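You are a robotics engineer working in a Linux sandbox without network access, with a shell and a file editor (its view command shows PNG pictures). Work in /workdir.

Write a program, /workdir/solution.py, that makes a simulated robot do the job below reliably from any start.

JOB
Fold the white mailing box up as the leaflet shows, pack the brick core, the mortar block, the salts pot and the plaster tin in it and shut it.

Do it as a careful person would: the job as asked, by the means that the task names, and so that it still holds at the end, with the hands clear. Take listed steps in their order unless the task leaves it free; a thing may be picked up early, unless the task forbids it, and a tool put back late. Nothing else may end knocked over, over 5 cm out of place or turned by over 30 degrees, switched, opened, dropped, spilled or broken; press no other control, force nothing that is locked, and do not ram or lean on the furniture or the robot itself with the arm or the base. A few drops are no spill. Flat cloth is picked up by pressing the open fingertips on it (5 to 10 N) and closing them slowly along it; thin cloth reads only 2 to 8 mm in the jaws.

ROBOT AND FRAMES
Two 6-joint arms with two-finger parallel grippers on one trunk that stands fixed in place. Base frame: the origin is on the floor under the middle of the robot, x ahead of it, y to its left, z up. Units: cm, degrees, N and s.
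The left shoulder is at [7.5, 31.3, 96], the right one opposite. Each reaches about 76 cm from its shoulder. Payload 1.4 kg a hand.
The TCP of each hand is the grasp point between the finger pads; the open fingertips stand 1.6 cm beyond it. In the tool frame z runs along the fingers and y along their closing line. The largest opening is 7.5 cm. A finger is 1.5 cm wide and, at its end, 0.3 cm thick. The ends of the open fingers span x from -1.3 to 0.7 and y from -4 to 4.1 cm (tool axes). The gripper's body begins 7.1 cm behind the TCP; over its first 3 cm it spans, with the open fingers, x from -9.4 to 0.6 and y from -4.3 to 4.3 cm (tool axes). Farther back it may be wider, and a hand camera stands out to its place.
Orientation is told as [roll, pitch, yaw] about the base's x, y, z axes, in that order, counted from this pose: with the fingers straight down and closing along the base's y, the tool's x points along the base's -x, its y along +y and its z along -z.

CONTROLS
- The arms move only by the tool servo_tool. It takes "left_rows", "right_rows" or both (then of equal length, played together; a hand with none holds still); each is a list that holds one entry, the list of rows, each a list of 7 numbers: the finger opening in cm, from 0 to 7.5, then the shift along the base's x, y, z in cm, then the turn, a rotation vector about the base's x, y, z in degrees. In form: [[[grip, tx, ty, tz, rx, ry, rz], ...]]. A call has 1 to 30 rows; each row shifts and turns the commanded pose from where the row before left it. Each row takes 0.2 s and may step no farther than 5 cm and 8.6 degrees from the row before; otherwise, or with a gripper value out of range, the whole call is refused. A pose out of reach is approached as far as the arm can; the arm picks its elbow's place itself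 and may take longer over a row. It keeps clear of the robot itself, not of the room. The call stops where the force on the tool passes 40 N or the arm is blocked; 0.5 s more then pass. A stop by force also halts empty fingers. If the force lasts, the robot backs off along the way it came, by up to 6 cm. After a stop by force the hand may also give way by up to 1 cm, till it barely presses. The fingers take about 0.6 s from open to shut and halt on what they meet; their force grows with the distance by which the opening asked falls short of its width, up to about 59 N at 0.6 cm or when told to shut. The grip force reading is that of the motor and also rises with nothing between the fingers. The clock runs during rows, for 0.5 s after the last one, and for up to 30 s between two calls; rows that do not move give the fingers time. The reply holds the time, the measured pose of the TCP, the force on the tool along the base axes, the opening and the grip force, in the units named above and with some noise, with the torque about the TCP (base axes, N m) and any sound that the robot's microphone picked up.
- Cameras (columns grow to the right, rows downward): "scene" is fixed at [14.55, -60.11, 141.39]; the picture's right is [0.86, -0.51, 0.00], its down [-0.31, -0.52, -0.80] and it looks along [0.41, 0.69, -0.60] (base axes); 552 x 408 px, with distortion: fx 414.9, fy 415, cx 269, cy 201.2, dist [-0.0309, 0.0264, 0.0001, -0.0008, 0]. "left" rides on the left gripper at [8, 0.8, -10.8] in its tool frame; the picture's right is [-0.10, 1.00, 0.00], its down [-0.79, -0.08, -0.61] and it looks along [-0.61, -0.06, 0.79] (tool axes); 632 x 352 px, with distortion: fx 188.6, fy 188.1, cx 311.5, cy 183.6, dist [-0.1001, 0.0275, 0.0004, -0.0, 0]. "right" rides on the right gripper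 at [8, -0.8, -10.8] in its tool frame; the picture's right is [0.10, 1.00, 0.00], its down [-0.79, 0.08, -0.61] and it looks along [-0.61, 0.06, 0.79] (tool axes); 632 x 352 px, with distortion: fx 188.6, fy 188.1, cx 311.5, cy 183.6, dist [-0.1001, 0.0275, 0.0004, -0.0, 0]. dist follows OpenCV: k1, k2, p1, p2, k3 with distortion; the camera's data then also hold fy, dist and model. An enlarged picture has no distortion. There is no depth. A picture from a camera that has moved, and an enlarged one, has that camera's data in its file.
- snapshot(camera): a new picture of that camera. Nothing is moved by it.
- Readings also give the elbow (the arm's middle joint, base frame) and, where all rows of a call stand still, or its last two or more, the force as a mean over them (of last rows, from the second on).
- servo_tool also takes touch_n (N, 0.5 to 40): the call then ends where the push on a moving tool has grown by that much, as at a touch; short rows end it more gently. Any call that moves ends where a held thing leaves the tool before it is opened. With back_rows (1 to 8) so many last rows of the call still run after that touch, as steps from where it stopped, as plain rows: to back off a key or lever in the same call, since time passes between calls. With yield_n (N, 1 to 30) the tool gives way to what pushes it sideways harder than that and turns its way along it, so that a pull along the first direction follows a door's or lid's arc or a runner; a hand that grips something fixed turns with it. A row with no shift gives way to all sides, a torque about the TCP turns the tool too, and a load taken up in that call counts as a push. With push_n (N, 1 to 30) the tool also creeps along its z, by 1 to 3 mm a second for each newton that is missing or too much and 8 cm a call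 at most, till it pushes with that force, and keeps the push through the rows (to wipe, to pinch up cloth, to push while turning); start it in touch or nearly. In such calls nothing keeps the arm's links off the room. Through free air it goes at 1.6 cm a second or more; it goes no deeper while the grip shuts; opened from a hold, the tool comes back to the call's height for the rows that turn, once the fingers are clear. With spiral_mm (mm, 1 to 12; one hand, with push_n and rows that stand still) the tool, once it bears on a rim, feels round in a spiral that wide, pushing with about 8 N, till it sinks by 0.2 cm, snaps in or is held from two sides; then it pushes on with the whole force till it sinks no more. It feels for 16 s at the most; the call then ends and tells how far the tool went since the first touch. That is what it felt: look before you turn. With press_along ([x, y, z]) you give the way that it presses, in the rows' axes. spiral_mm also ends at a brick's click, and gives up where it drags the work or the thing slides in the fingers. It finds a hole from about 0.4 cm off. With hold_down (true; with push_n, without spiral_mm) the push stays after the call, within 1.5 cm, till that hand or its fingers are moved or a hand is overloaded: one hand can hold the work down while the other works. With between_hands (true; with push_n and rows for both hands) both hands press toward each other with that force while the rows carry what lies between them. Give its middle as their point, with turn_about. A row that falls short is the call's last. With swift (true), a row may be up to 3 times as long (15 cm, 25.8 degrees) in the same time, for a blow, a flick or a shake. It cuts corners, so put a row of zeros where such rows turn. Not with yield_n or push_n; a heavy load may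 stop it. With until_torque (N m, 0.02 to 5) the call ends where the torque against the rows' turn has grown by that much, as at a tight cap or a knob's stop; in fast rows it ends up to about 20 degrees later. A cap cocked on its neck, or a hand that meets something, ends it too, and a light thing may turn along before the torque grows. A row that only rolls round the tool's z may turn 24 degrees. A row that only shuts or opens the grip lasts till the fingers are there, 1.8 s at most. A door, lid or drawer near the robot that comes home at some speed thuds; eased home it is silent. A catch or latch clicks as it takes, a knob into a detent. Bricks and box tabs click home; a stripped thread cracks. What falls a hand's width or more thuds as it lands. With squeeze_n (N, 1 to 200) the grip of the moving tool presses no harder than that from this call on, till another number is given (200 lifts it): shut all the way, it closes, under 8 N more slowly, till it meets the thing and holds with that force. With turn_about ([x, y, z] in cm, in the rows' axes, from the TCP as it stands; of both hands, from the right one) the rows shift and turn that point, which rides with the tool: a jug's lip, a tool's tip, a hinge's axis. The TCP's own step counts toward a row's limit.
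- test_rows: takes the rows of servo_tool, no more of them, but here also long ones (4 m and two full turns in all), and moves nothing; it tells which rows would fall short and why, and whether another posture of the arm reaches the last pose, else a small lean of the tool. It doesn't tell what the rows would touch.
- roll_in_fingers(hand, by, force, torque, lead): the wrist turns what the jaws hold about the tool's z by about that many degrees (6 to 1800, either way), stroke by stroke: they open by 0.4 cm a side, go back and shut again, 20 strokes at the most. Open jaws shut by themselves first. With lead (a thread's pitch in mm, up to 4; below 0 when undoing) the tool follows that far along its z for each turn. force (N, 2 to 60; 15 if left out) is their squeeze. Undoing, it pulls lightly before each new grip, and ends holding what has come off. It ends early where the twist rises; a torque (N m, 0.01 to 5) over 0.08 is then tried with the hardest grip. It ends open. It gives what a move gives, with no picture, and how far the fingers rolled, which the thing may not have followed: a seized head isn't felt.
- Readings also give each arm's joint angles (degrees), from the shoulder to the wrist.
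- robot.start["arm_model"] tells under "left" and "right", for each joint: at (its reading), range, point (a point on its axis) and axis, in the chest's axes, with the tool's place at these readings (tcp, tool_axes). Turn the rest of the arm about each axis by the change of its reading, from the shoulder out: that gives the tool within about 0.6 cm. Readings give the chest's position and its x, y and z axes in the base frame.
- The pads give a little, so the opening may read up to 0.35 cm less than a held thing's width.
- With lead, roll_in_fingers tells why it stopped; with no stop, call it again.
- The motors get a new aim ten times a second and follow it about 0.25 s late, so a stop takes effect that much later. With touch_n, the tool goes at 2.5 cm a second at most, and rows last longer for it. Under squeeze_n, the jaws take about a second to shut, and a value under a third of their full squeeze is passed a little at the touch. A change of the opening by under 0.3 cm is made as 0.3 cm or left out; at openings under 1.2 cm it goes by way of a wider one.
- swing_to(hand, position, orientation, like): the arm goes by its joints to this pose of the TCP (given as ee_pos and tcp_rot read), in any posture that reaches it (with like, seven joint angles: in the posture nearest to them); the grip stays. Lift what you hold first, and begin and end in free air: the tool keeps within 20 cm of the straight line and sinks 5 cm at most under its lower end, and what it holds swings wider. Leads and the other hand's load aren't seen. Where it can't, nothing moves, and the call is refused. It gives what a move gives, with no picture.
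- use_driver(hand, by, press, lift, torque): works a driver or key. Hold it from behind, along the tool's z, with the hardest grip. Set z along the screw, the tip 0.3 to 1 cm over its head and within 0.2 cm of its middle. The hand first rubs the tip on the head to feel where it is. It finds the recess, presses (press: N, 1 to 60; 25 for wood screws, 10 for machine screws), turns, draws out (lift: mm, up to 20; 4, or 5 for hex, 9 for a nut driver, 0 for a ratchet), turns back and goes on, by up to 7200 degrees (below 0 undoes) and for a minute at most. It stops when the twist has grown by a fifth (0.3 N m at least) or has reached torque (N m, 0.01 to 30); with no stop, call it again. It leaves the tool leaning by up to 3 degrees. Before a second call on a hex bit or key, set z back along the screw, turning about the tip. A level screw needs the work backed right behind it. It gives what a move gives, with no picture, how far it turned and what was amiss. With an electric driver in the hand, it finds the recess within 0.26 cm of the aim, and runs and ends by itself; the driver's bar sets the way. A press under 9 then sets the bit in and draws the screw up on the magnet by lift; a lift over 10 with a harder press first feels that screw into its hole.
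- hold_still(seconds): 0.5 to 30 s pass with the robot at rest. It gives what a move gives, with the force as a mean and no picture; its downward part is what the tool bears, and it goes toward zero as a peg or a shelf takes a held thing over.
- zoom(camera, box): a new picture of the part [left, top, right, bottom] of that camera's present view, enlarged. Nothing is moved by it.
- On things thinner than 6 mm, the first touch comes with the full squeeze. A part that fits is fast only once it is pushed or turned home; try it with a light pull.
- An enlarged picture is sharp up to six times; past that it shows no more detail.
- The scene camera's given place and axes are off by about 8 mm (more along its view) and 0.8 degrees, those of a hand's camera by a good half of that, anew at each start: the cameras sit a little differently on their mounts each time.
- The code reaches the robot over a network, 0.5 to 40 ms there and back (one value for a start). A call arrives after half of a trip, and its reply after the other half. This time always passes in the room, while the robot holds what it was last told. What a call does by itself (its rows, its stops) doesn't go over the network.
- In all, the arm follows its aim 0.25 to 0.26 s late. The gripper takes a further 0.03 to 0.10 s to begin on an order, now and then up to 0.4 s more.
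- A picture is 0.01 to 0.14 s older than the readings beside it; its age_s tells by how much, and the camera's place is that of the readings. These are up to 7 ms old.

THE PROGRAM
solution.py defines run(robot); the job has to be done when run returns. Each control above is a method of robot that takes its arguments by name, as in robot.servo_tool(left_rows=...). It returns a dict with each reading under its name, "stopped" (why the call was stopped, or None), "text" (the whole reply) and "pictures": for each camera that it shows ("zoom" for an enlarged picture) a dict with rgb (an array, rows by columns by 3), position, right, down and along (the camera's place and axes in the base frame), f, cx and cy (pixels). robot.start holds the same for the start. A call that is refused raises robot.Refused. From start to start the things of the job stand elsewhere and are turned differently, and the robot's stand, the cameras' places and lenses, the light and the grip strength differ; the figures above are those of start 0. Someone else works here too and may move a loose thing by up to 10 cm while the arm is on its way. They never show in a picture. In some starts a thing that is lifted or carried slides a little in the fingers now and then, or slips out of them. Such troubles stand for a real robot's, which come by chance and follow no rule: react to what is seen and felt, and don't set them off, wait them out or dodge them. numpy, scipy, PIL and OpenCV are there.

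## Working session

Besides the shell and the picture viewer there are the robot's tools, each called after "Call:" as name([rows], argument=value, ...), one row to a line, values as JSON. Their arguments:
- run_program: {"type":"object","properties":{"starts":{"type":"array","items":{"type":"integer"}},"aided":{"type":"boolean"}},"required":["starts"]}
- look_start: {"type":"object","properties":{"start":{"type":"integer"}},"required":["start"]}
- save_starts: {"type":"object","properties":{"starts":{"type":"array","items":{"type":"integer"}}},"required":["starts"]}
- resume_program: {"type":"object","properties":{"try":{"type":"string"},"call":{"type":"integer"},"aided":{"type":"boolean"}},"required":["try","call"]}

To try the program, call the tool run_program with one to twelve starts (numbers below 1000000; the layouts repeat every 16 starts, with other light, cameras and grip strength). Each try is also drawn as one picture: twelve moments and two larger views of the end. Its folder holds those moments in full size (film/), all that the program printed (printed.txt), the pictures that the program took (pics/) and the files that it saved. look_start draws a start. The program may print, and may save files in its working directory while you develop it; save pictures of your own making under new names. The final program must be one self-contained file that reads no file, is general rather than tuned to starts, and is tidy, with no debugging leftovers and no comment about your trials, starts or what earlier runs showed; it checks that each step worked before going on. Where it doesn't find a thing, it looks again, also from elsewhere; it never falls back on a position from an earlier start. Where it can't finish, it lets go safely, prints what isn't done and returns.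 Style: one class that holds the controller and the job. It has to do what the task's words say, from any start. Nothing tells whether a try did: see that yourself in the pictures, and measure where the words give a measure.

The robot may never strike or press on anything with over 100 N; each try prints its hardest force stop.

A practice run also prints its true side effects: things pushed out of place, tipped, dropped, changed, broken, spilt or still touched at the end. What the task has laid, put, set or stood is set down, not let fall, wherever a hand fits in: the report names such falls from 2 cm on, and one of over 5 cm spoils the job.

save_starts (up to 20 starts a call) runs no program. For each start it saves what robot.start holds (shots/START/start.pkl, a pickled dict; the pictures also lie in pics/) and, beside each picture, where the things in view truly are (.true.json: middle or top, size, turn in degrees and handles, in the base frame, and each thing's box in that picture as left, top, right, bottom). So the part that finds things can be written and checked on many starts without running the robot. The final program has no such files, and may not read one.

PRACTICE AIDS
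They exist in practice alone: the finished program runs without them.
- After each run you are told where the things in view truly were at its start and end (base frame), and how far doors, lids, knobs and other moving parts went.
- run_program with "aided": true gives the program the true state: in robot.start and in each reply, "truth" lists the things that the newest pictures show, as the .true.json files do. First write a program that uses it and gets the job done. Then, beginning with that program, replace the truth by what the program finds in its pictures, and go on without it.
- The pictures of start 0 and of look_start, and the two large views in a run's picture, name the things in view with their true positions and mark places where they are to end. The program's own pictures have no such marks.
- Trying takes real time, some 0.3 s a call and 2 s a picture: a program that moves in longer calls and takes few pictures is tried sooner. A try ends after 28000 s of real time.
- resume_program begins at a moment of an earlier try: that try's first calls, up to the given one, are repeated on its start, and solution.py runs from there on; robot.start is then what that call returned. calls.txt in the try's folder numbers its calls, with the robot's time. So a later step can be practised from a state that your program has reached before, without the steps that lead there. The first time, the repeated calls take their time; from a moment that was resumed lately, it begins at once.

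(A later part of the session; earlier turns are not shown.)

```bash
cd /workdir && ls && wc -l src/*.py && cat mk.sh && cat src/a_head.py
```

```text
__pycache__
ed.py
exp.py
fake.py
fc2.py
fc3.py
fitcam.py
fitcol.py
fitkin.py
fo.py
fr.py
gapchk.py
kin.py
lay.py
looks.py
main.py
mk.sh
mont.py
off.py
old_closing.txt
old_d_job.txt
old_stroking.txt
ov.py
pics
plan.py
recs.py
rollsum.py
runs
sec.py
shots
solution.py
src
src_059
src_067
start0
study.py
summ.sh
t1.py
t_fit.py
vd.py
vis.py
wr.py
x_pry.py
   365 src/a_head.py
   391 src/b_ctrl.py
   224 src/c_see.py
   365 src/d_ways.py
   413 src/e_job.py
   133 src/z_dev.py
  1891 total
#!/bin/bash
# usage: mk.sh 'python dict for CONFIG'
cd /workdir; cat src/a_head.py src/b_ctrl.py src/c_see.py src/d_ways.py src/e_job.py > main.py
cat main.py src/z_dev.py > solution.py; echo "CONFIG = ${1:-{\}}" >> solution.py
python3 -m py_compile solution.py
"""Folds the white mailing box, packs the four samples in it and shuts it.

One model holds the flat-pack box (a tree of hinged panels) and the errors of
both arms and all cameras. It is fitted to the card's outline in the pictures
after every step. Each step is a family of hand paths, from which a search
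picks the one that keeps farthest from all limits and obstacles.

Units are cm, degrees and N. On the flat card, u runs across the side walls
and v towards the lid.
"""
import re
from collections import namedtuple

import cv2
import numpy as np
from scipy.ndimage import map_coordinates
from scipy.spatial.transform import Rotation

HANDS = ("left", "right")
OTHER = {"left": "right", "right": "left"}
X, Y, UP = np.eye(3)
NONE = np.zeros(3)
TABLE = 74.0


# ---------------------------------------------------------------- geometry

def vec(*parts):
    return np.stack(np.broadcast_arrays(*parts), -1).astype(float)


def times(amount, direction):
    return np.asarray(amount, float)[..., None] * direction


def dot(a, b):
    return np.einsum("...i,...i->...", a, b)


def length(v):
    return np.sqrt(dot(v, v))


def unit(v):
    return v / (length(v)[..., None] + 1e-12)


def sin(angle):
    return np.sin(np.radians(angle))


def cos(angle):
    return np.cos(np.radians(angle))


def atan(y, x):
    return np.degrees(np.arctan2(y, x))


def turn(axis, angle=1.0):
    """Rotation matrices for the rotation vectors axis * angle."""
    w = np.radians(times(angle, np.asarray(axis, float)))
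    return Rotation.from_rotvec(w.reshape(-1, 3)).as_matrix().reshape(w.shape + (3,))


def rotvec(R):
    w = Rotation.from_matrix(R.reshape(-1, 3, 3)).as_rotvec()
    return np.degrees(w).reshape(R.shape[:-1])


def apply(R, v):
    return np.einsum("...ij,...j->...i", R, v)


def inverse(R):
    return np.swapaxes(R, -1, -2)


def axes(x, y, z):
    return np.stack(np.broadcast_arrays(x, y, z), -1)


# ---------------------------------------------------------------- the arms

DOWN = np.diag([-1.0, 1.0, -1.0])
MOUNT = {"left": np.array([6.0, 30.0, 96.0]), "right": np.array([6.0, -30.0, 96.0])}
SHOULDER, UPPER, FORE, CRANK, WRIST, HAND, OFFSET = 2.0, 26.4, 25.23, 13.77, 7.37, 16.65, 4.4
LOWEST = np.array([-148.0, -88.0, 27.0, -88.0, -88.0, -118.0])
HIGHEST = np.array([148.0, 118.0, 175.0, 88.0, 88.0, 118.0])
SERVO_GIVE = np.degrees(0.01 / np.array([80, 80, 80, 10, 10, 10]))  # degrees per N cm
LINK_GIVE = np.array([0, 0.0007, 0.0014, 0.004, 0.0055, 0])
FRICTION = np.array([0.3, 0.78, 0.55, 0.45, 0.5, 0.4])  # how far a joint trails its aim
TIP = 1.6
OPEN = 7.5


def arm_links(hand, q):
    """Origins and axes of upper arm, forearm, wrist and tool, and the joints' points and axes."""
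    swing, lift, elbow, pitch, yaw, roll = np.moveaxis(q, -1, 0)
    out = vec(cos(swing), sin(swing), 0)
    side = np.cross(UP, out)
    upper, fore, wrist, across = (
        times(sin(a), out) + times(cos(a), UP)
        for a in (lift, lift + elbow - CRANK, lift + elbow + pitch, lift + elbow + pitch - 90))
    at_shoulder = MOUNT[hand] + SHOULDER * out
    at_elbow = at_shoulder + UPPER * upper
    at_wrist = at_elbow + FORE * fore
    at_hand = at_wrist + WRIST * wrist
    z = times(cos(yaw), wrist) + times(sin(yaw), side)
    x = times(-cos(roll), across) + times(sin(roll), np.cross(across, z))
    origins = np.stack([at_shoulder, at_elbow, at_wrist, at_hand + HAND * z + OFFSET * x], -2)
    frames = [axes(a, side, np.cross(a, side)) for a in (upper, fore, wrist)]
    frames = np.stack(frames + [axes(x, np.cross(z, x), z)], -3)
    points = np.stack([MOUNT[hand] + 0 * out, at_shoulder, at_elbow, at_wrist, at_hand, at_hand], -2)
    return origins, frames, points, np.stack([UP + 0 * out, side, side, side, across, z], -2)


def tool_pose(hand, q):
    origins, frames = arm_links(hand, q)[:2]
    return origins[..., 3, :], frames[..., 3, :, :]


def arm_joints(hand, p, R):
    """Joint angles for a tool pose. Beyond reach, the elbow angle runs past straight."""
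    x, z = R[..., 0], R[..., 2]
    at_hand = p - HAND * z - OFFSET * x - MOUNT[hand]
    swing = atan(at_hand[..., 1], at_hand[..., 0])
    out = vec(cos(swing), sin(swing), 0)
    lean = atan(dot(z, out), -z[..., 2])
    yaw = np.degrees(np.arcsin(np.clip(dot(z, np.cross(UP, out)), -1, 1)))
    across = times(cos(lean), out) + times(sin(lean), UP)
    roll = atan(dot(x, np.cross(across, z)), -dot(x, across))
    ahead = dot(at_hand, out) - SHOULDER - WRIST * sin(lean)
    above = at_hand[..., 2] + WRIST * cos(lean)
    span = np.hypot(ahead, above)
    bend = np.degrees(np.arccos(np.clip((span ** 2 - UPPER ** 2 - FORE ** 2) / (2 * UPPER * FORE), -1, 1)))
    lift = atan(ahead, above) - atan(FORE * sin(bend), UPPER + FORE * cos(bend))
    elbow = bend + CRANK - 3 * np.maximum(span - UPPER - FORE, 0)
    return vec(swing, lift, elbow, 180 - lean - lift - elbow, yaw, roll)


def joint_load(hand, q, force):
    """Joint torques with which the fingertips push with this force."""
    origins, frames, points, hinges = arm_links(hand, q)
    tip = origins[..., 3, :] + TIP * frames[..., 3, :, 2]
    return dot(np.cross(hinges, tip[..., None, :] - points), force[..., None, :])


def own_weight(hand, q):
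    """Torques that the arm's weight puts on its joints 2 to 5, in about N m."""
    origins, _, points, hinges = arm_links(hand, q)
    ends = np.concatenate([points[..., 1:5, :], origins[..., 3:, :]], -2)
    centres = (ends[..., :-1, :] + ends[..., 1:, :]) / 2
    masses = np.triu(np.tile([0.14, 0.1, 0.08, 0.07], (4, 1)))
    levers = masses @ centres - masses.sum(1)[:, None] * points[..., 1:5, :]
    return dot(np.cross(levers, -UP), hinges[..., 1:5, :])


def trunk_room(points):
    """How far points are from the robot's platform and trunk."""
    x, y, z = np.moveaxis(points, -1, 0)
    beyond = np.array([[x - 16.1, np.maximum(z - 88, 79.5 - z)], [x - 9, np.abs(y) - 9]])
    return (np.hypot(*np.maximum(beyond, 0).swapaxes(0, 1)) + np.minimum(beyond.max(1), 0)).min(0)


def arm_balls():
    """Balls that fill the arm: link, x, y, z, radius and the way that they move as the jaws open."""
    rods = [(0, (6, 0, 0), (26, 0, 0), 4.6, 4), (1, (1, 0, 6), (26, 0, -1), 3.7, 7),
            (2, (1.7, 0, -2.3), (7.2, 0, 6.6), 3.5, 3), (2, (0, -1.8, 0.4), (0, 1.8, 0.4), 3.4, 2),
            (3, (-4.4, 0, -17), (-4.4, 0, -11), 3.0, 3), (3, (4, 0, -11.5), (9.3, 0, -11.9), 1.9, 3)]
    rods += [(3, (x, -4.8, -8.2), (x, 4.8, -8.2), 1.5, 5) for x in (-8.2, -4.4, -0.6)]
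    balls = [(link, *at, r, 0) for link, a, b, r, n in rods for at in np.linspace(a, b, n)]
    slices = [(-5.8, -8.4, 1.2, 4), (-4, -5.4, 0.9, 4), (-2.6, -4.0, 0.62, 4), (-1.4, -3.0, 0.42, 4),
              (-0.3, -2.1, 0.28, 3), (0.6, -1.35, 0.2, 3), (1.45, -0.5, 0.15, 2)]
    balls += [(3, x, jaw * r, z, r, jaw) for z, heel, r, n in slices
              for x in np.linspace(0.65 - r, heel, n) for jaw in (1, -1)]
    return np.array(balls)


BALLS = arm_balls()
LINK, RADIUS = BALLS[:, 0].astype(int), BALLS[:, 4]
FROM_TIP = np.where(LINK == 3, np.minimum(TIP - BALLS[:, 3], 14), 14)
CAMERA_BALLS = (LINK == 3) & (BALLS[:, 1] > 3)
BULK = (RADIUS > 0.8) | (FROM_TIP < 0.5)

# A pose of one hand, the force that it is to push with, its speed in cm a
# row, the state of the box with the panels that the fingers may touch, a
# direction in which it doesn't matter where the fingertips come to lie, and
# whether the pose stays where it is if the box is moved.
Way = namedtuple("Way", "p R gap force step box touch loose fixed", defaults=(0.0, NONE, 3.0, None, (), NONE, False))
MOST_LAG = 9.3  # a hand that trails its command by more counts as blocked
FIRM = 32.0  # a force reading that keeps well under the one at which the robot stops


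# ---------------------------------------------------------------- the box

HALF = 0.14  # of the card's thickness
Panel = namedtuple("Panel", "parent hinge outward outline")


def box_panels():
    def whole(half):
        return half + [(-u, v) for u, v in half[::-1]]

    panels = {
        "base": Panel(None, (0, 0), (0, 1), whole([(10.15, -7.67), (10.15, 7.67)])),
        "front": Panel("base", (0, -7.67), (0, -1), whole([(10.25, -13.15), (10.25, -7.67)])),
        "top": Panel("front", (0, -13.15), (0, -1), whole([(9.83, -13.78), (9.85, -13.15)])),
        "inner": Panel("top", (0, -13.78), (0, -1), whole(
            [(3.85, -19.1), (4.1, -19.4), (7.1, -19.4), (7.35, -19.1), (9.55, -19.1), (9.83, -13.78)])),
        "back": Panel("base", (0, 7.67), (0, 1), whole([(10.15, 7.67), (10.15, 13.17)])),
        "lid": Panel("back", (0, 13.17), (0, 1), whole([(9.77, 13.17), (9.77, 27.46)])),
        "flap": Panel("lid", (0, 27.46), (0, 1), whole([(9.2, 27.46), (8.05, 32.25)])),
    }
    for tag, s in (("+", 1), ("-", -1)):
        wall = [(10.15, -7.4), (15.62, -7.4), (15.62, 7.3), (10.15, 7.3)]
        ear = [(10.5, 7.3), (15.41, 7.3), (15.41, 11.3), (14.42, 13.3), (10.5, 13.3)]
        wing = [(9.77, 13.8), (10.6, 14), (11.5, 14.55), (12.5, 15.65), (13.5, 17.15),
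                (14.35, 18.95), (14.35, 25.05), (9.77, 26.85)]
        panels["side" + tag] = Panel("base", (10.15 * s, 0), (s, 0), [(u * s, v) for u, v in wall])
        panels["wing" + tag] = Panel("lid", (9.77 * s, 22), (s, 0), [(u * s, v) for u, v in wing])
        for end, t in (("front", -1), ("back", 1)):
            panels[end + " ear" + tag] = Panel("side" + tag, (12.95 * s, 7.3 * t), (0, t),
                                               [(u * s, v * t) for u, v in ear])
    return panels


PANELS = box_panels()
NAMES = list(PANELS)
CARD = range(len(NAMES))
# The state of the box: x, y, z, two small tilts, its heading and then each crease's angle.
CREASE = {name: 6 + k for k, name in enumerate(NAMES)}


def box_frames(box):
    """Axes and origin of each panel: they map a point of the flat card into the room."""
    placed = {None: (turn(UP, box[5]) @ turn([box[3], box[4], 0]), box[:3])}
    for name, panel in PANELS.items():
        R, origin = placed[panel.parent]
        hinge = np.array([*panel.hinge, 0])
        fold = turn(np.cross([*panel.outward, 0], UP), box[CREASE[name]])
        placed[name] = R @ fold, origin + R @ (hinge - fold @ hinge)
    return np.array([placed[n][0] for n in NAMES]), np.array([placed[n][1] for n in NAMES])


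def card_tables():
    """Points along all panel edges, a map of the flat card, and which crease moves which panel."""
    points, outward, owner = [], [], []
    chart = np.full((600, 400), -1, np.int16)
    for k in CARD:
        corners = np.array(PANELS[NAMES[k]].outline)
        cv2.fillPoly(chart, [np.int32(np.round((corners + (20, 24)) * 10))], k)
        for a, b in zip(corners, np.roll(corners, -1, 0)):
            normal = unit(np.cross([*(b - a), 0], UP))
            normal *= np.sign(normal[:2] @ (a + b - 2 * corners.mean(0)))
            count = int(length(b - a) / 0.45)
            for i in range(count):
                points.append([*(a + (b - a) * (i + 0.5) / count), 0])
                outward.append(normal)
                owner.append(k)
    moves = np.eye(len(NAMES), dtype=bool)
    for k, name in enumerate(NAMES):
        if PANELS[name].parent:
            moves[k] |= moves[NAMES.index(PANELS[name].parent)]
    return np.array(points), np.array(outward), np.array(owner), chart, moves


EDGE_POINTS, EDGE_OUTWARD, EDGE_OWNER, CHART, MOVES = card_tables()
FLUTED = np.abs(EDGE_OUTWARD[:, 0]) > 0.4  # edges that are cut across the flutes look brown
FLUTED &= np.array([CHART[int(10 * v + 240.5), int(10 * u + 200.5)] < 0 for u, v, _ in EDGE_POINTS + 0.3 * EDGE_OUTWARD])
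BOUNDS = {k: (np.array([*np.min(PANELS[NAMES[k]].outline, 0), -HALF]),
              np.array([*np.max(PANELS[NAMES[k]].outline, 0), HALF])) for k in CARD}

# The samples' widths and heights, and places for them on the box's floor.
SIZES = {"brick core": (4.4, 2.9), "mortar block": (4.0, 2.8), "salts pot": (4.4, 3.0), "plaster tin": (5.2, 2.6)}
# Their tops' brightness, red over blue and lack of green, as logarithms against the table's.
COLOURS = {"brick core": (0.1, 0.59, 0.17), "mortar block": (0.65, -0.13, -0.08),
           "salts pot": (0.35, -0.8, 0.06), "plaster tin": (0.8, -0.29, -0.02)}
LEAFLET = np.array([[0, -21.0, 0], [0, 21.0, 0], [9, 21.0, 28], [9, -21.0, 28]])  # its corners, from its foot
SPOTS = np.array([(-5.8, 3.0), (-2.2, -1.8), (2.2, 3.0), (5.8, -1.8)])

# The estimated state. Of an arm: joint offsets, its mount, the sag of its links, its camera's mount.
ARM = {"left": slice(0, 22), "right": slice(22, 44)}
SCENE, BOX = slice(44, 50), slice(50, 56 + len(NAMES))
ARM_MEAN = [0] * 10 + [-0.6, 0] + [0.06, 0.2, 0.6, 0.9] + [0] * 6
ARM_SPREAD = [2.5] * 6 + [0.5] * 6 + [0.15, 0.25, 0.6, 0.6] + [0.35] * 3 + [0.5] * 3


# ---------------------------------------------------------------- cameras

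COARSE = 4  # pixels to a ray

# Points on the card's edges, the way off the card and cm a pixel there, their panels, whether the
# tint rises and whether it falls along that way, and how far before and behind the point it does.
Outline = namedtuple("Outline", "points away size owner rise fall half")


def project(picture, position, R, points):
    """Pixels of points for a camera at this pose. Points far off its axis get a pixel outside."""
    local = (points - position) @ R
    ahead = local[..., 2] > 0.42 * length(local)
    depth = np.where(ahead, local[..., 2], 1e3)
    x, y = local[..., 0] / depth, local[..., 1] / depth
    k1, k2, p1, p2, k3 = picture.get("dist", np.zeros(5))
    r2 = x * x + y * y
    scale = 1 + r2 * (k1 + r2 * (k2 + r2 * k3))
    column = picture["cx"] + picture["f"] * (x * scale + 2 * p1 * x * y + p2 * (r2 + 2 * x * x))
    row = picture["cy"] + picture.get("fy", picture["f"]) * (y * scale + p1 * (r2 + 2 * y * y) + 2 * p2 * x * y)
    return np.where(ahead[..., None], vec(column, row), -1e4)


def sample(image, pixels):
    return map_coordinates(image, [pixels[..., 1], pixels[..., 0]], order=1, cval=np.nan)


def stated_pose(picture):
    R = axes(picture["right"], picture["down"], picture["along"])
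    return np.asarray(picture["position"], float), Rotation.from_matrix(R).as_matrix()


def cast(frames, eye, rays, panels=CARD):
    """How far each ray goes till it meets one of these panels."""
    nearest = np.full(rays.shape[:-1], np.inf)
    for k in panels:
        start, along = (eye - frames[1][k]) @ frames[0][k], rays @ frames[0][k]
        far = -start[2] / (along[..., 2] + 1e-12)
        at = np.clip((start[:2] + times(far, along[..., :2]) + (20.05, 24.05)) * 10, 0, (399, 599)).astype(int)
        hit = (CHART[at[..., 1], at[..., 0]] == k) & (far > 0) & (far < nearest)
        nearest[hit] = far[hit]
    return nearest


def landing(eye, rays):
    """Where rays meet the plane of the table."""
    return eye + times((eye[2] - TABLE) / np.maximum(-rays[..., 2], 1e-3), rays)


def grid(*spans):
    """All points with these coordinates."""
    return vec(*np.meshgrid(*spans)).reshape(-1, len(spans))


def unease(slack):
    """Below 1 while there is room to spare, and rising steeply when there is none."""
    short = np.minimum(slack, 0)
    return np.exp(-np.maximum(slack, 0)) - short + short ** 2 / 2


def slid(box, shift, angle):
    """The rotation and the offset that take points along as the box is shifted and turned on the table."""
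    R = turn(UP, angle)
    return R, box[:3] + shift - apply(R, box[:3])


# A way to do a step: its cost, its hands with their families and settings, and how the box is slid first.
Plan = namedtuple("Plan", "cost roles settings slide")


class Setback(Exception):
    """A step went wrong in a way that a new look and a new try may mend."""


class Unfinished(Exception):
    """The job can't be finished."""
```

```bash
cd /workdir && cat src/c_see.py
```

```text
    # ------------------------------------------------------------ seeing

    def photograph(self, camera, close=False):
        """A new picture with the arms' readings at that time. A close one of the scene shows only the box."""
        if close and camera == "scene":
            whole = dict(self.robot.start["pictures"]["scene"], camera=camera)
            R, origin = (part[EDGE_OWNER] for part in box_frames(self.box))
            points = (apply(R, EDGE_POINTS[:]) + origin)[::4, None] + 4 * np.vstack([np.eye(3), -np.eye(3)])
            pixels = project(whole, *self.camera_pose(whole), points).reshape(-1, 2)
            corners = np.clip([pixels.min(0), pixels.max(0)], 0, whole["rgb"].shape[1::-1])
            picture = self.robot.zoom(camera=camera, box=corners.astype(int).ravel().tolist())["pictures"]["zoom"]
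        else:
            picture = self.robot.snapshot(camera=camera)["pictures"][camera]
        picture = dict(picture, camera=camera, joints={hand: self.read_joints(hand) for hand in HANDS},
                       gaps={hand: self.reading[hand + "_finger_gap"] for hand in HANDS}, shake=0.3)
        if camera in HANDS:
            (eye, view), (at, axis) = stated_pose(picture), self.camera_mount[camera]
            R = view @ axis.T
            q = arm_joints(camera, eye - R @ at, R)
            picture["joints"][camera] = q - LINK_GIVE * joint_load(camera, q, self.now[camera].force)
            picture["shake"] = 1 + length(self.now[camera].force) / 5
        return self.develop(picture)

    def develop(self, picture):
        """Add the colours against the table's, and a tint: 0 on white card in light or shade, 1 on what is brown."""
        height, width = picture["rgb"].shape[:2]
        lens = np.array([[picture["f"], 0, picture["cx"]], [0, picture.get("fy", picture["f"]), picture["cy"]], [0, 0, 1]])
        pixels = vec(*np.meshgrid(np.arange(0, width, COARSE), np.arange(0, height, COARSE))) + (COARSE - 1) / 2
        rays = cv2.undistortPoints(pixels.reshape(-1, 1, 2), lens, np.array(picture.get("dist", np.zeros(5)), float))
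        rays = unit(vec(*rays[:, 0].T, 1))
        eye, view = self.camera_pose(picture)
        hidden = self.behind_arms(picture, eye, rays @ view.T).reshape(pixels.shape[:2])
        rgb = cv2.GaussianBlur(picture["rgb"].astype(np.float32), (0, 0), 0.8)
        rgb[hidden.repeat(COARSE, 0).repeat(COARSE, 1)[:height, :width]] = np.nan
        colour = np.log(rgb + 3) @ np.array([[1 / 3, 1, 1], [1 / 3, 0, -2], [1 / 3, -1, 1]], np.float32)
        table = project(picture, eye, view, grid(np.arange(33, 57), np.arange(-50, 50), TABLE))
        table = np.stack([sample(colour[..., i], table) for i in range(3)], -1)
        if picture["camera"] not in self.table_hue:
            warm = table[:, 1] > np.nanpercentile(table[:, 1], 80) - 0.1
            self.table_hue[picture["camera"]] = np.median(table[warm, 1:], 0)
        hue = self.table_hue[picture["camera"]]
        colour -= (np.median(np.append(table[length(table[:, 1:] - hue) < 0.06, 0], 4.5)), *hue)
        tint = np.clip((colour[..., 1] + 0.24) / 0.14, 0, 1) * (rgb[..., 2] < 245)
        return dict(picture, colour=colour, tint=tint, rays=rays, ray_tint=sample(tint, pixels).ravel())

    def camera_pose(self, picture, state=None):
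        state = self.state if state is None else state
        camera = picture["camera"]
        if camera == "scene":
            eye, view = stated_pose(picture)
            return eye + state[..., SCENE][..., :3], turn(state[..., SCENE][..., 3:]) @ view
        errors = state[..., ARM[camera]]
        p, R = self.true_pose(camera, picture["joints"][camera], errors)
        at, axis = self.camera_mount[camera]
        return p + apply(R, at + errors[..., 16:19]), R @ turn(errors[..., 19:22]) @ axis

    def behind_arms(self, picture, eye, rays):
        """Which rays pass through or close by an arm."""
        hidden = np.zeros(rays.shape[:-1], bool)
        for hand in HANDS:
            balls = self.balls(self.true_links(hand, picture["joints"][hand]), picture["gaps"][hand]) - eye
            own = hand == picture["camera"]
            shown = (LINK == 3) & ~CAMERA_BALLS & (FROM_TIP < 12) if own else LINK >= 0
            radius = RADIUS[shown] + (0.7 if own else 1.0 + 0.06 * FROM_TIP[shown])
            along = np.maximum(rays @ balls[shown].T, 0)
            hidden |= (dot(balls[shown], balls[shown]) - along ** 2 < radius ** 2).any(-1)
        return hidden

    def on_bare_table(self, eye, rays):
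        """Which rays would meet nothing but the table if the box weren't there."""
        spots = landing(eye, rays)
        return ((spots[..., 0] > self.nearest - 7) & (np.abs(spots[..., 1]) < 55)
                & ((spots - self.leaflet[1]) @ self.leaflet[0][:, 0] < -1))

    def outline(self, picture, eye, view, frames, which=slice(None)):
        """Where the picture should show the card against the table, or a brown cut edge."""
        owner = EDGE_OWNER[which]
        points = apply(frames[0][owner], EDGE_POINTS[which]) + frames[1][owner]
        outward, normal, sight = apply(frames[0][owner], EDGE_OUTWARD[which]), frames[0][owner, :, 2], unit(points - eye)
        away = unit(np.cross(np.cross(outward, normal), sight))
        away *= np.where(dot(away, outward) < 0, -1, 1)[:, None]
        pixels = project(picture, eye, view, points)
        size = 0.05 / (length(project(picture, eye, view, points + 0.05 * away) - pixels) + 1e-9)
        far = cast(frames, eye, unit(points + times(np.outer((0, -1, 1), 2 * size + 0.25), away) - eye))
        (inside, outside), bare = np.isfinite(far[1:]), self.on_bare_table(eye, sight)
        brown = FLUTED[which] & (dot(outward, sight) < -0.3)
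        rise, fall = inside & (brown | bare & ~outside), outside & (brown | bare & ~inside)
        half = HALF * np.abs(dot(away, normal))
        half = np.where(rise & fall, np.maximum(half, 0.8 * size), np.where(brown, half, -half))
        keep = (rise | fall) & (far[0] > length(points - eye) - 0.4) & (size < 0.6)
        keep &= np.isfinite(sample(picture["tint"], pixels))
        return Outline(*(part[keep] for part in (points, away, size, owner, rise * 1.0, fall * 1.0, half)))

    @staticmethod
    def contrast(picture, eye, view, edge, marks, span):
        """How clearly the tint changes as the outline says, at these distances from it."""
        at = marks + np.stack([-edge.half - span, -edge.half + span, edge.half - span, edge.half + span])[..., None]
        tint = sample(picture["tint"], project(picture, eye, view, edge.points[:, None] + times(at, edge.away[:, None])))
        rise, fall = np.array([edge.rise, edge.fall])[..., None] / (edge.rise + edge.fall)[:, None]
        return np.nan_to_num(rise * (tint[1] - tint[0]) + fall * (tint[2] - tint[3]))

    def edge_rows(self, picture, state, jolt, spread, shrink):
        """Find the outline near where the state puts it: offsets, their slopes in the state, reach, panels."""
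        steps = np.vstack([state, state + 1e-3 * np.eye(len(state))[:BOX.start]])
        eyes, views = self.camera_pose(picture, steps)
        spins = np.vstack([np.radians(rotvec(views[1:] @ views[0].T)) / 1e-3, np.zeros((3, 3)), np.radians(np.eye(3))])
        shifts = np.vstack([(eyes[1:] - eyes[0]) / 1e-3, np.eye(3), np.zeros((3, 3))])
        eye, view = eyes[0] + jolt[:3], turn(jolt[3:]) @ views[0]
        frames = box_frames(state[BOX])
        points, away, size, owner, *_ = edge = self.outline(picture, eye, view, frames)
        by_camera = -(away @ shifts.T + np.cross(points - eye, away) @ spins.T)
        hinges = apply(frames[0], np.array([[*p.hinge, 0] for p in PANELS.values()])) + frames[1]
        folds = apply(frames[0], np.cross([[*p.outward, 0] for p in PANELS.values()], UP))
        whole = turn(UP, state[BOX][5])
        by_pose = np.radians(np.cross(points - state[BOX][:3], away) @ whole)
        by_crease = np.radians(dot(np.cross(folds, points[:, None] - hinges), away[:, None])) * MOVES[owner]
        slopes = np.hstack([by_camera[:, :-6], away, by_pose, by_crease, by_camera[:, -6:]])
        doubt = np.sqrt(dot(slopes[:, :-6] @ spread, slopes[:, :-6])) / size
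        reach = np.maximum(np.minimum(2.5 * doubt, 36) * shrink, 3)
        marks = np.linspace(-1, 1, 49) * (reach * size)[:, None]
        contrast = self.contrast(picture, eye, view, edge, marks, np.maximum(0.8, reach / 20) * size)
        best = (contrast * np.exp(-0.5 * np.linspace(-1, 1, 49) ** 2)).argmax(1)
        rows = np.arange(len(best))
        found = (contrast[rows, best] > 0.18) & (best > 0) & (best < 48)
        return marks[rows, best], slopes, reach, size, found, owner

    def fit(self, pictures):
        """Refine the whole state on the card's outline. Gives, by panel, how much was in view and how much matched."""
        count = len(self.state)
        size_all = count + 6 * len(pictures)
        prior = np.zeros((size_all, size_all))
        prior[:count, :count] = np.linalg.inv(self.spread)
        jolts = np.concatenate([p["shake"] * np.array([0.07] * 3 + [0.15] * 3) for p in pictures])
        prior[count:, count:] = np.diag(jolts ** -2.0)
        change = np.zeros(size_all)
        for shrink in (1, 1, 0.7, 0.5, 0.35, 0.25, 0.15, 0.1, 0, 0):
            parts = []
            for i, picture in enumerate(pictures):
                own = slice(count + 6 * i, count + 6 * i + 6)
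                offset, slopes, *rest = self.edge_rows(picture, self.state + change[:count], change[own],
                                                       self.spread, shrink)
                wide = np.zeros((len(offset), size_all))
                wide[:, :count], wide[:, own] = slopes[:, :count], slopes[:, count:]
                parts.append((offset, wide, *rest))
            offset, slopes, reach, size, found, owner = (np.concatenate(part) for part in zip(*parts))
            noise = np.hypot(reach * size / 5, 0.05)
            step = np.zeros(size_all)
            for _ in range(5):
                weight = found / (1 + ((offset - slopes @ step) / noise) ** 2) / (2.5 * noise) ** 2
                known = prior + slopes.T @ (slopes * weight[:, None])
                step = np.linalg.solve(known, slopes.T @ (weight * offset) - prior @ change)
            change += step
        matched = found & (np.abs(offset - slopes @ step) < 1.2 * size + 0.1)
        tally = np.array([np.bincount(owner, weights, len(NAMES)) for weights in (None, matched)], float)
        return self.state + change[:count], np.linalg.inv(known)[:count, :count], tally

    def match(self, views, pivot, ranges, count):
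        """The shift and turn with which some weighted points pick up the most of their pictures' maps."""
        poses = [self.camera_pose(picture) for picture, *_ in views]

        def cost(a):
            R, offset = slid(pivot, vec(a["x"], a["y"], 0), a["turn"])
            return -sum(np.nan_to_num(sample(image, project(picture, *pose, points @ inverse(R) + offset[:, None])))
                        @ weights for (picture, image, points, weights), pose in zip(views, poses))

        worst, best = self.search(cost, dict(zip(("x", "y", "turn"), ranges)), count, 7, [(0, 0, 0)], 0.02)
        return -worst, vec(best["x"], best["y"], 0), best["turn"]

    def locate(self, pictures, shift, heading, count):
        """Find the box within these bounds of where it was, by the contrast across its silhouette."""
        views, depths = [], np.array([-3, -1, 1, 3]) * (0.25 + shift / 25)
        for picture in pictures:
            edge = self.outline(picture, *self.camera_pose(picture), box_frames(self.box))
            rim = np.flatnonzero((edge.rise > edge.fall) & (edge.size < 0.3))[::5]
            points = edge.points[rim, None] + times(depths, edge.away[rim, None])
            views.append((picture, picture["tint"] - 0.5, points.reshape(-1, 3), np.tile(np.sign(depths), len(rim))))
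        score, shift, angle = self.match(views, self.box, [(-shift, shift)] * 2 + [(-heading, heading)], count)
        self.box[[0, 1, 5]] += *shift[:2], angle
        return score

    def scan(self, pictures, name, angles):
        """How well the pictures agree with each of these angles of a crease, in about square cm."""
        moving = MOVES[:, NAMES.index(name)]
        states = [box_frames(self.folded(**{name: angle})) for angle in angles]
        swept = np.concatenate([(apply(R[EDGE_OWNER], EDGE_POINTS) + origin[EDGE_OWNER])[moving[EDGE_OWNER]]
                                for R, origin in states[::4]])
        middle = (swept.min(0) + swept.max(0)) / 2
        scores = np.zeros(len(angles))
        for picture in pictures:
            eye, view = self.camera_pose(picture)
            rays, tint = picture["rays"] @ view.T, picture["ray_tint"]
            keep = np.isfinite(tint) & (length(np.cross(middle - eye, rays)) < length(swept - middle).max() + 1)
            keep[keep] = np.isinf(cast(states[0], eye, rays[keep], np.flatnonzero(~moving)))
            area = (COARSE * length(middle - eye) / picture["f"]) ** 2 * picture["rays"][:, 2] ** 3
            gain = (area * ((1 - tint) * self.on_bare_table(eye, rays) - tint))[keep]
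            for i, frames in enumerate(states):
                scores[i] += gain @ np.isfinite(cast(frames, eye, rays[keep], np.flatnonzero(moving)))
                edge = self.outline(picture, eye, view, frames, FLUTED)
                clear = self.contrast(picture, eye, view, edge, np.array([-0.15, 0, 0.15]), 1.2 * edge.size).max(1)
                scores[i] += (np.minimum(clear, 0.6) - 0.2) @ (edge.rise * edge.fall) * 2
        return scores

    def doubt(self, shift=0.0, heading=0.0, **creases):
        """Admit that the box may have slid, turned or folded."""
        for index, amount in [(0, shift), (1, shift), (5, heading)] + [(CREASE[n], a) for n, a in creases.items()]:
            self.spread[BOX.start + index, BOX.start + index] += amount ** 2

    def expect(self, index, value, doubt):
        """Set one value of the box's state anew, given by its index or its crease's name."""
        i = BOX.start + CREASE.get(index, index)
        self.state[i] = value
        self.spread[i, :] = self.spread[:, i] = 0
        self.spread[i, i] = doubt ** 2

    def look(self, cameras=("scene",) + HANDS):
        self.state, self.spread, tally = self.fit([self.photograph(camera, True) for camera in cameras])
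        return tally

    def check(self, **angles):
        for name, angle in angles.items():
            self.expect(name, angle, 8)
        self.doubt(0.5, 2)
        self.look()
```

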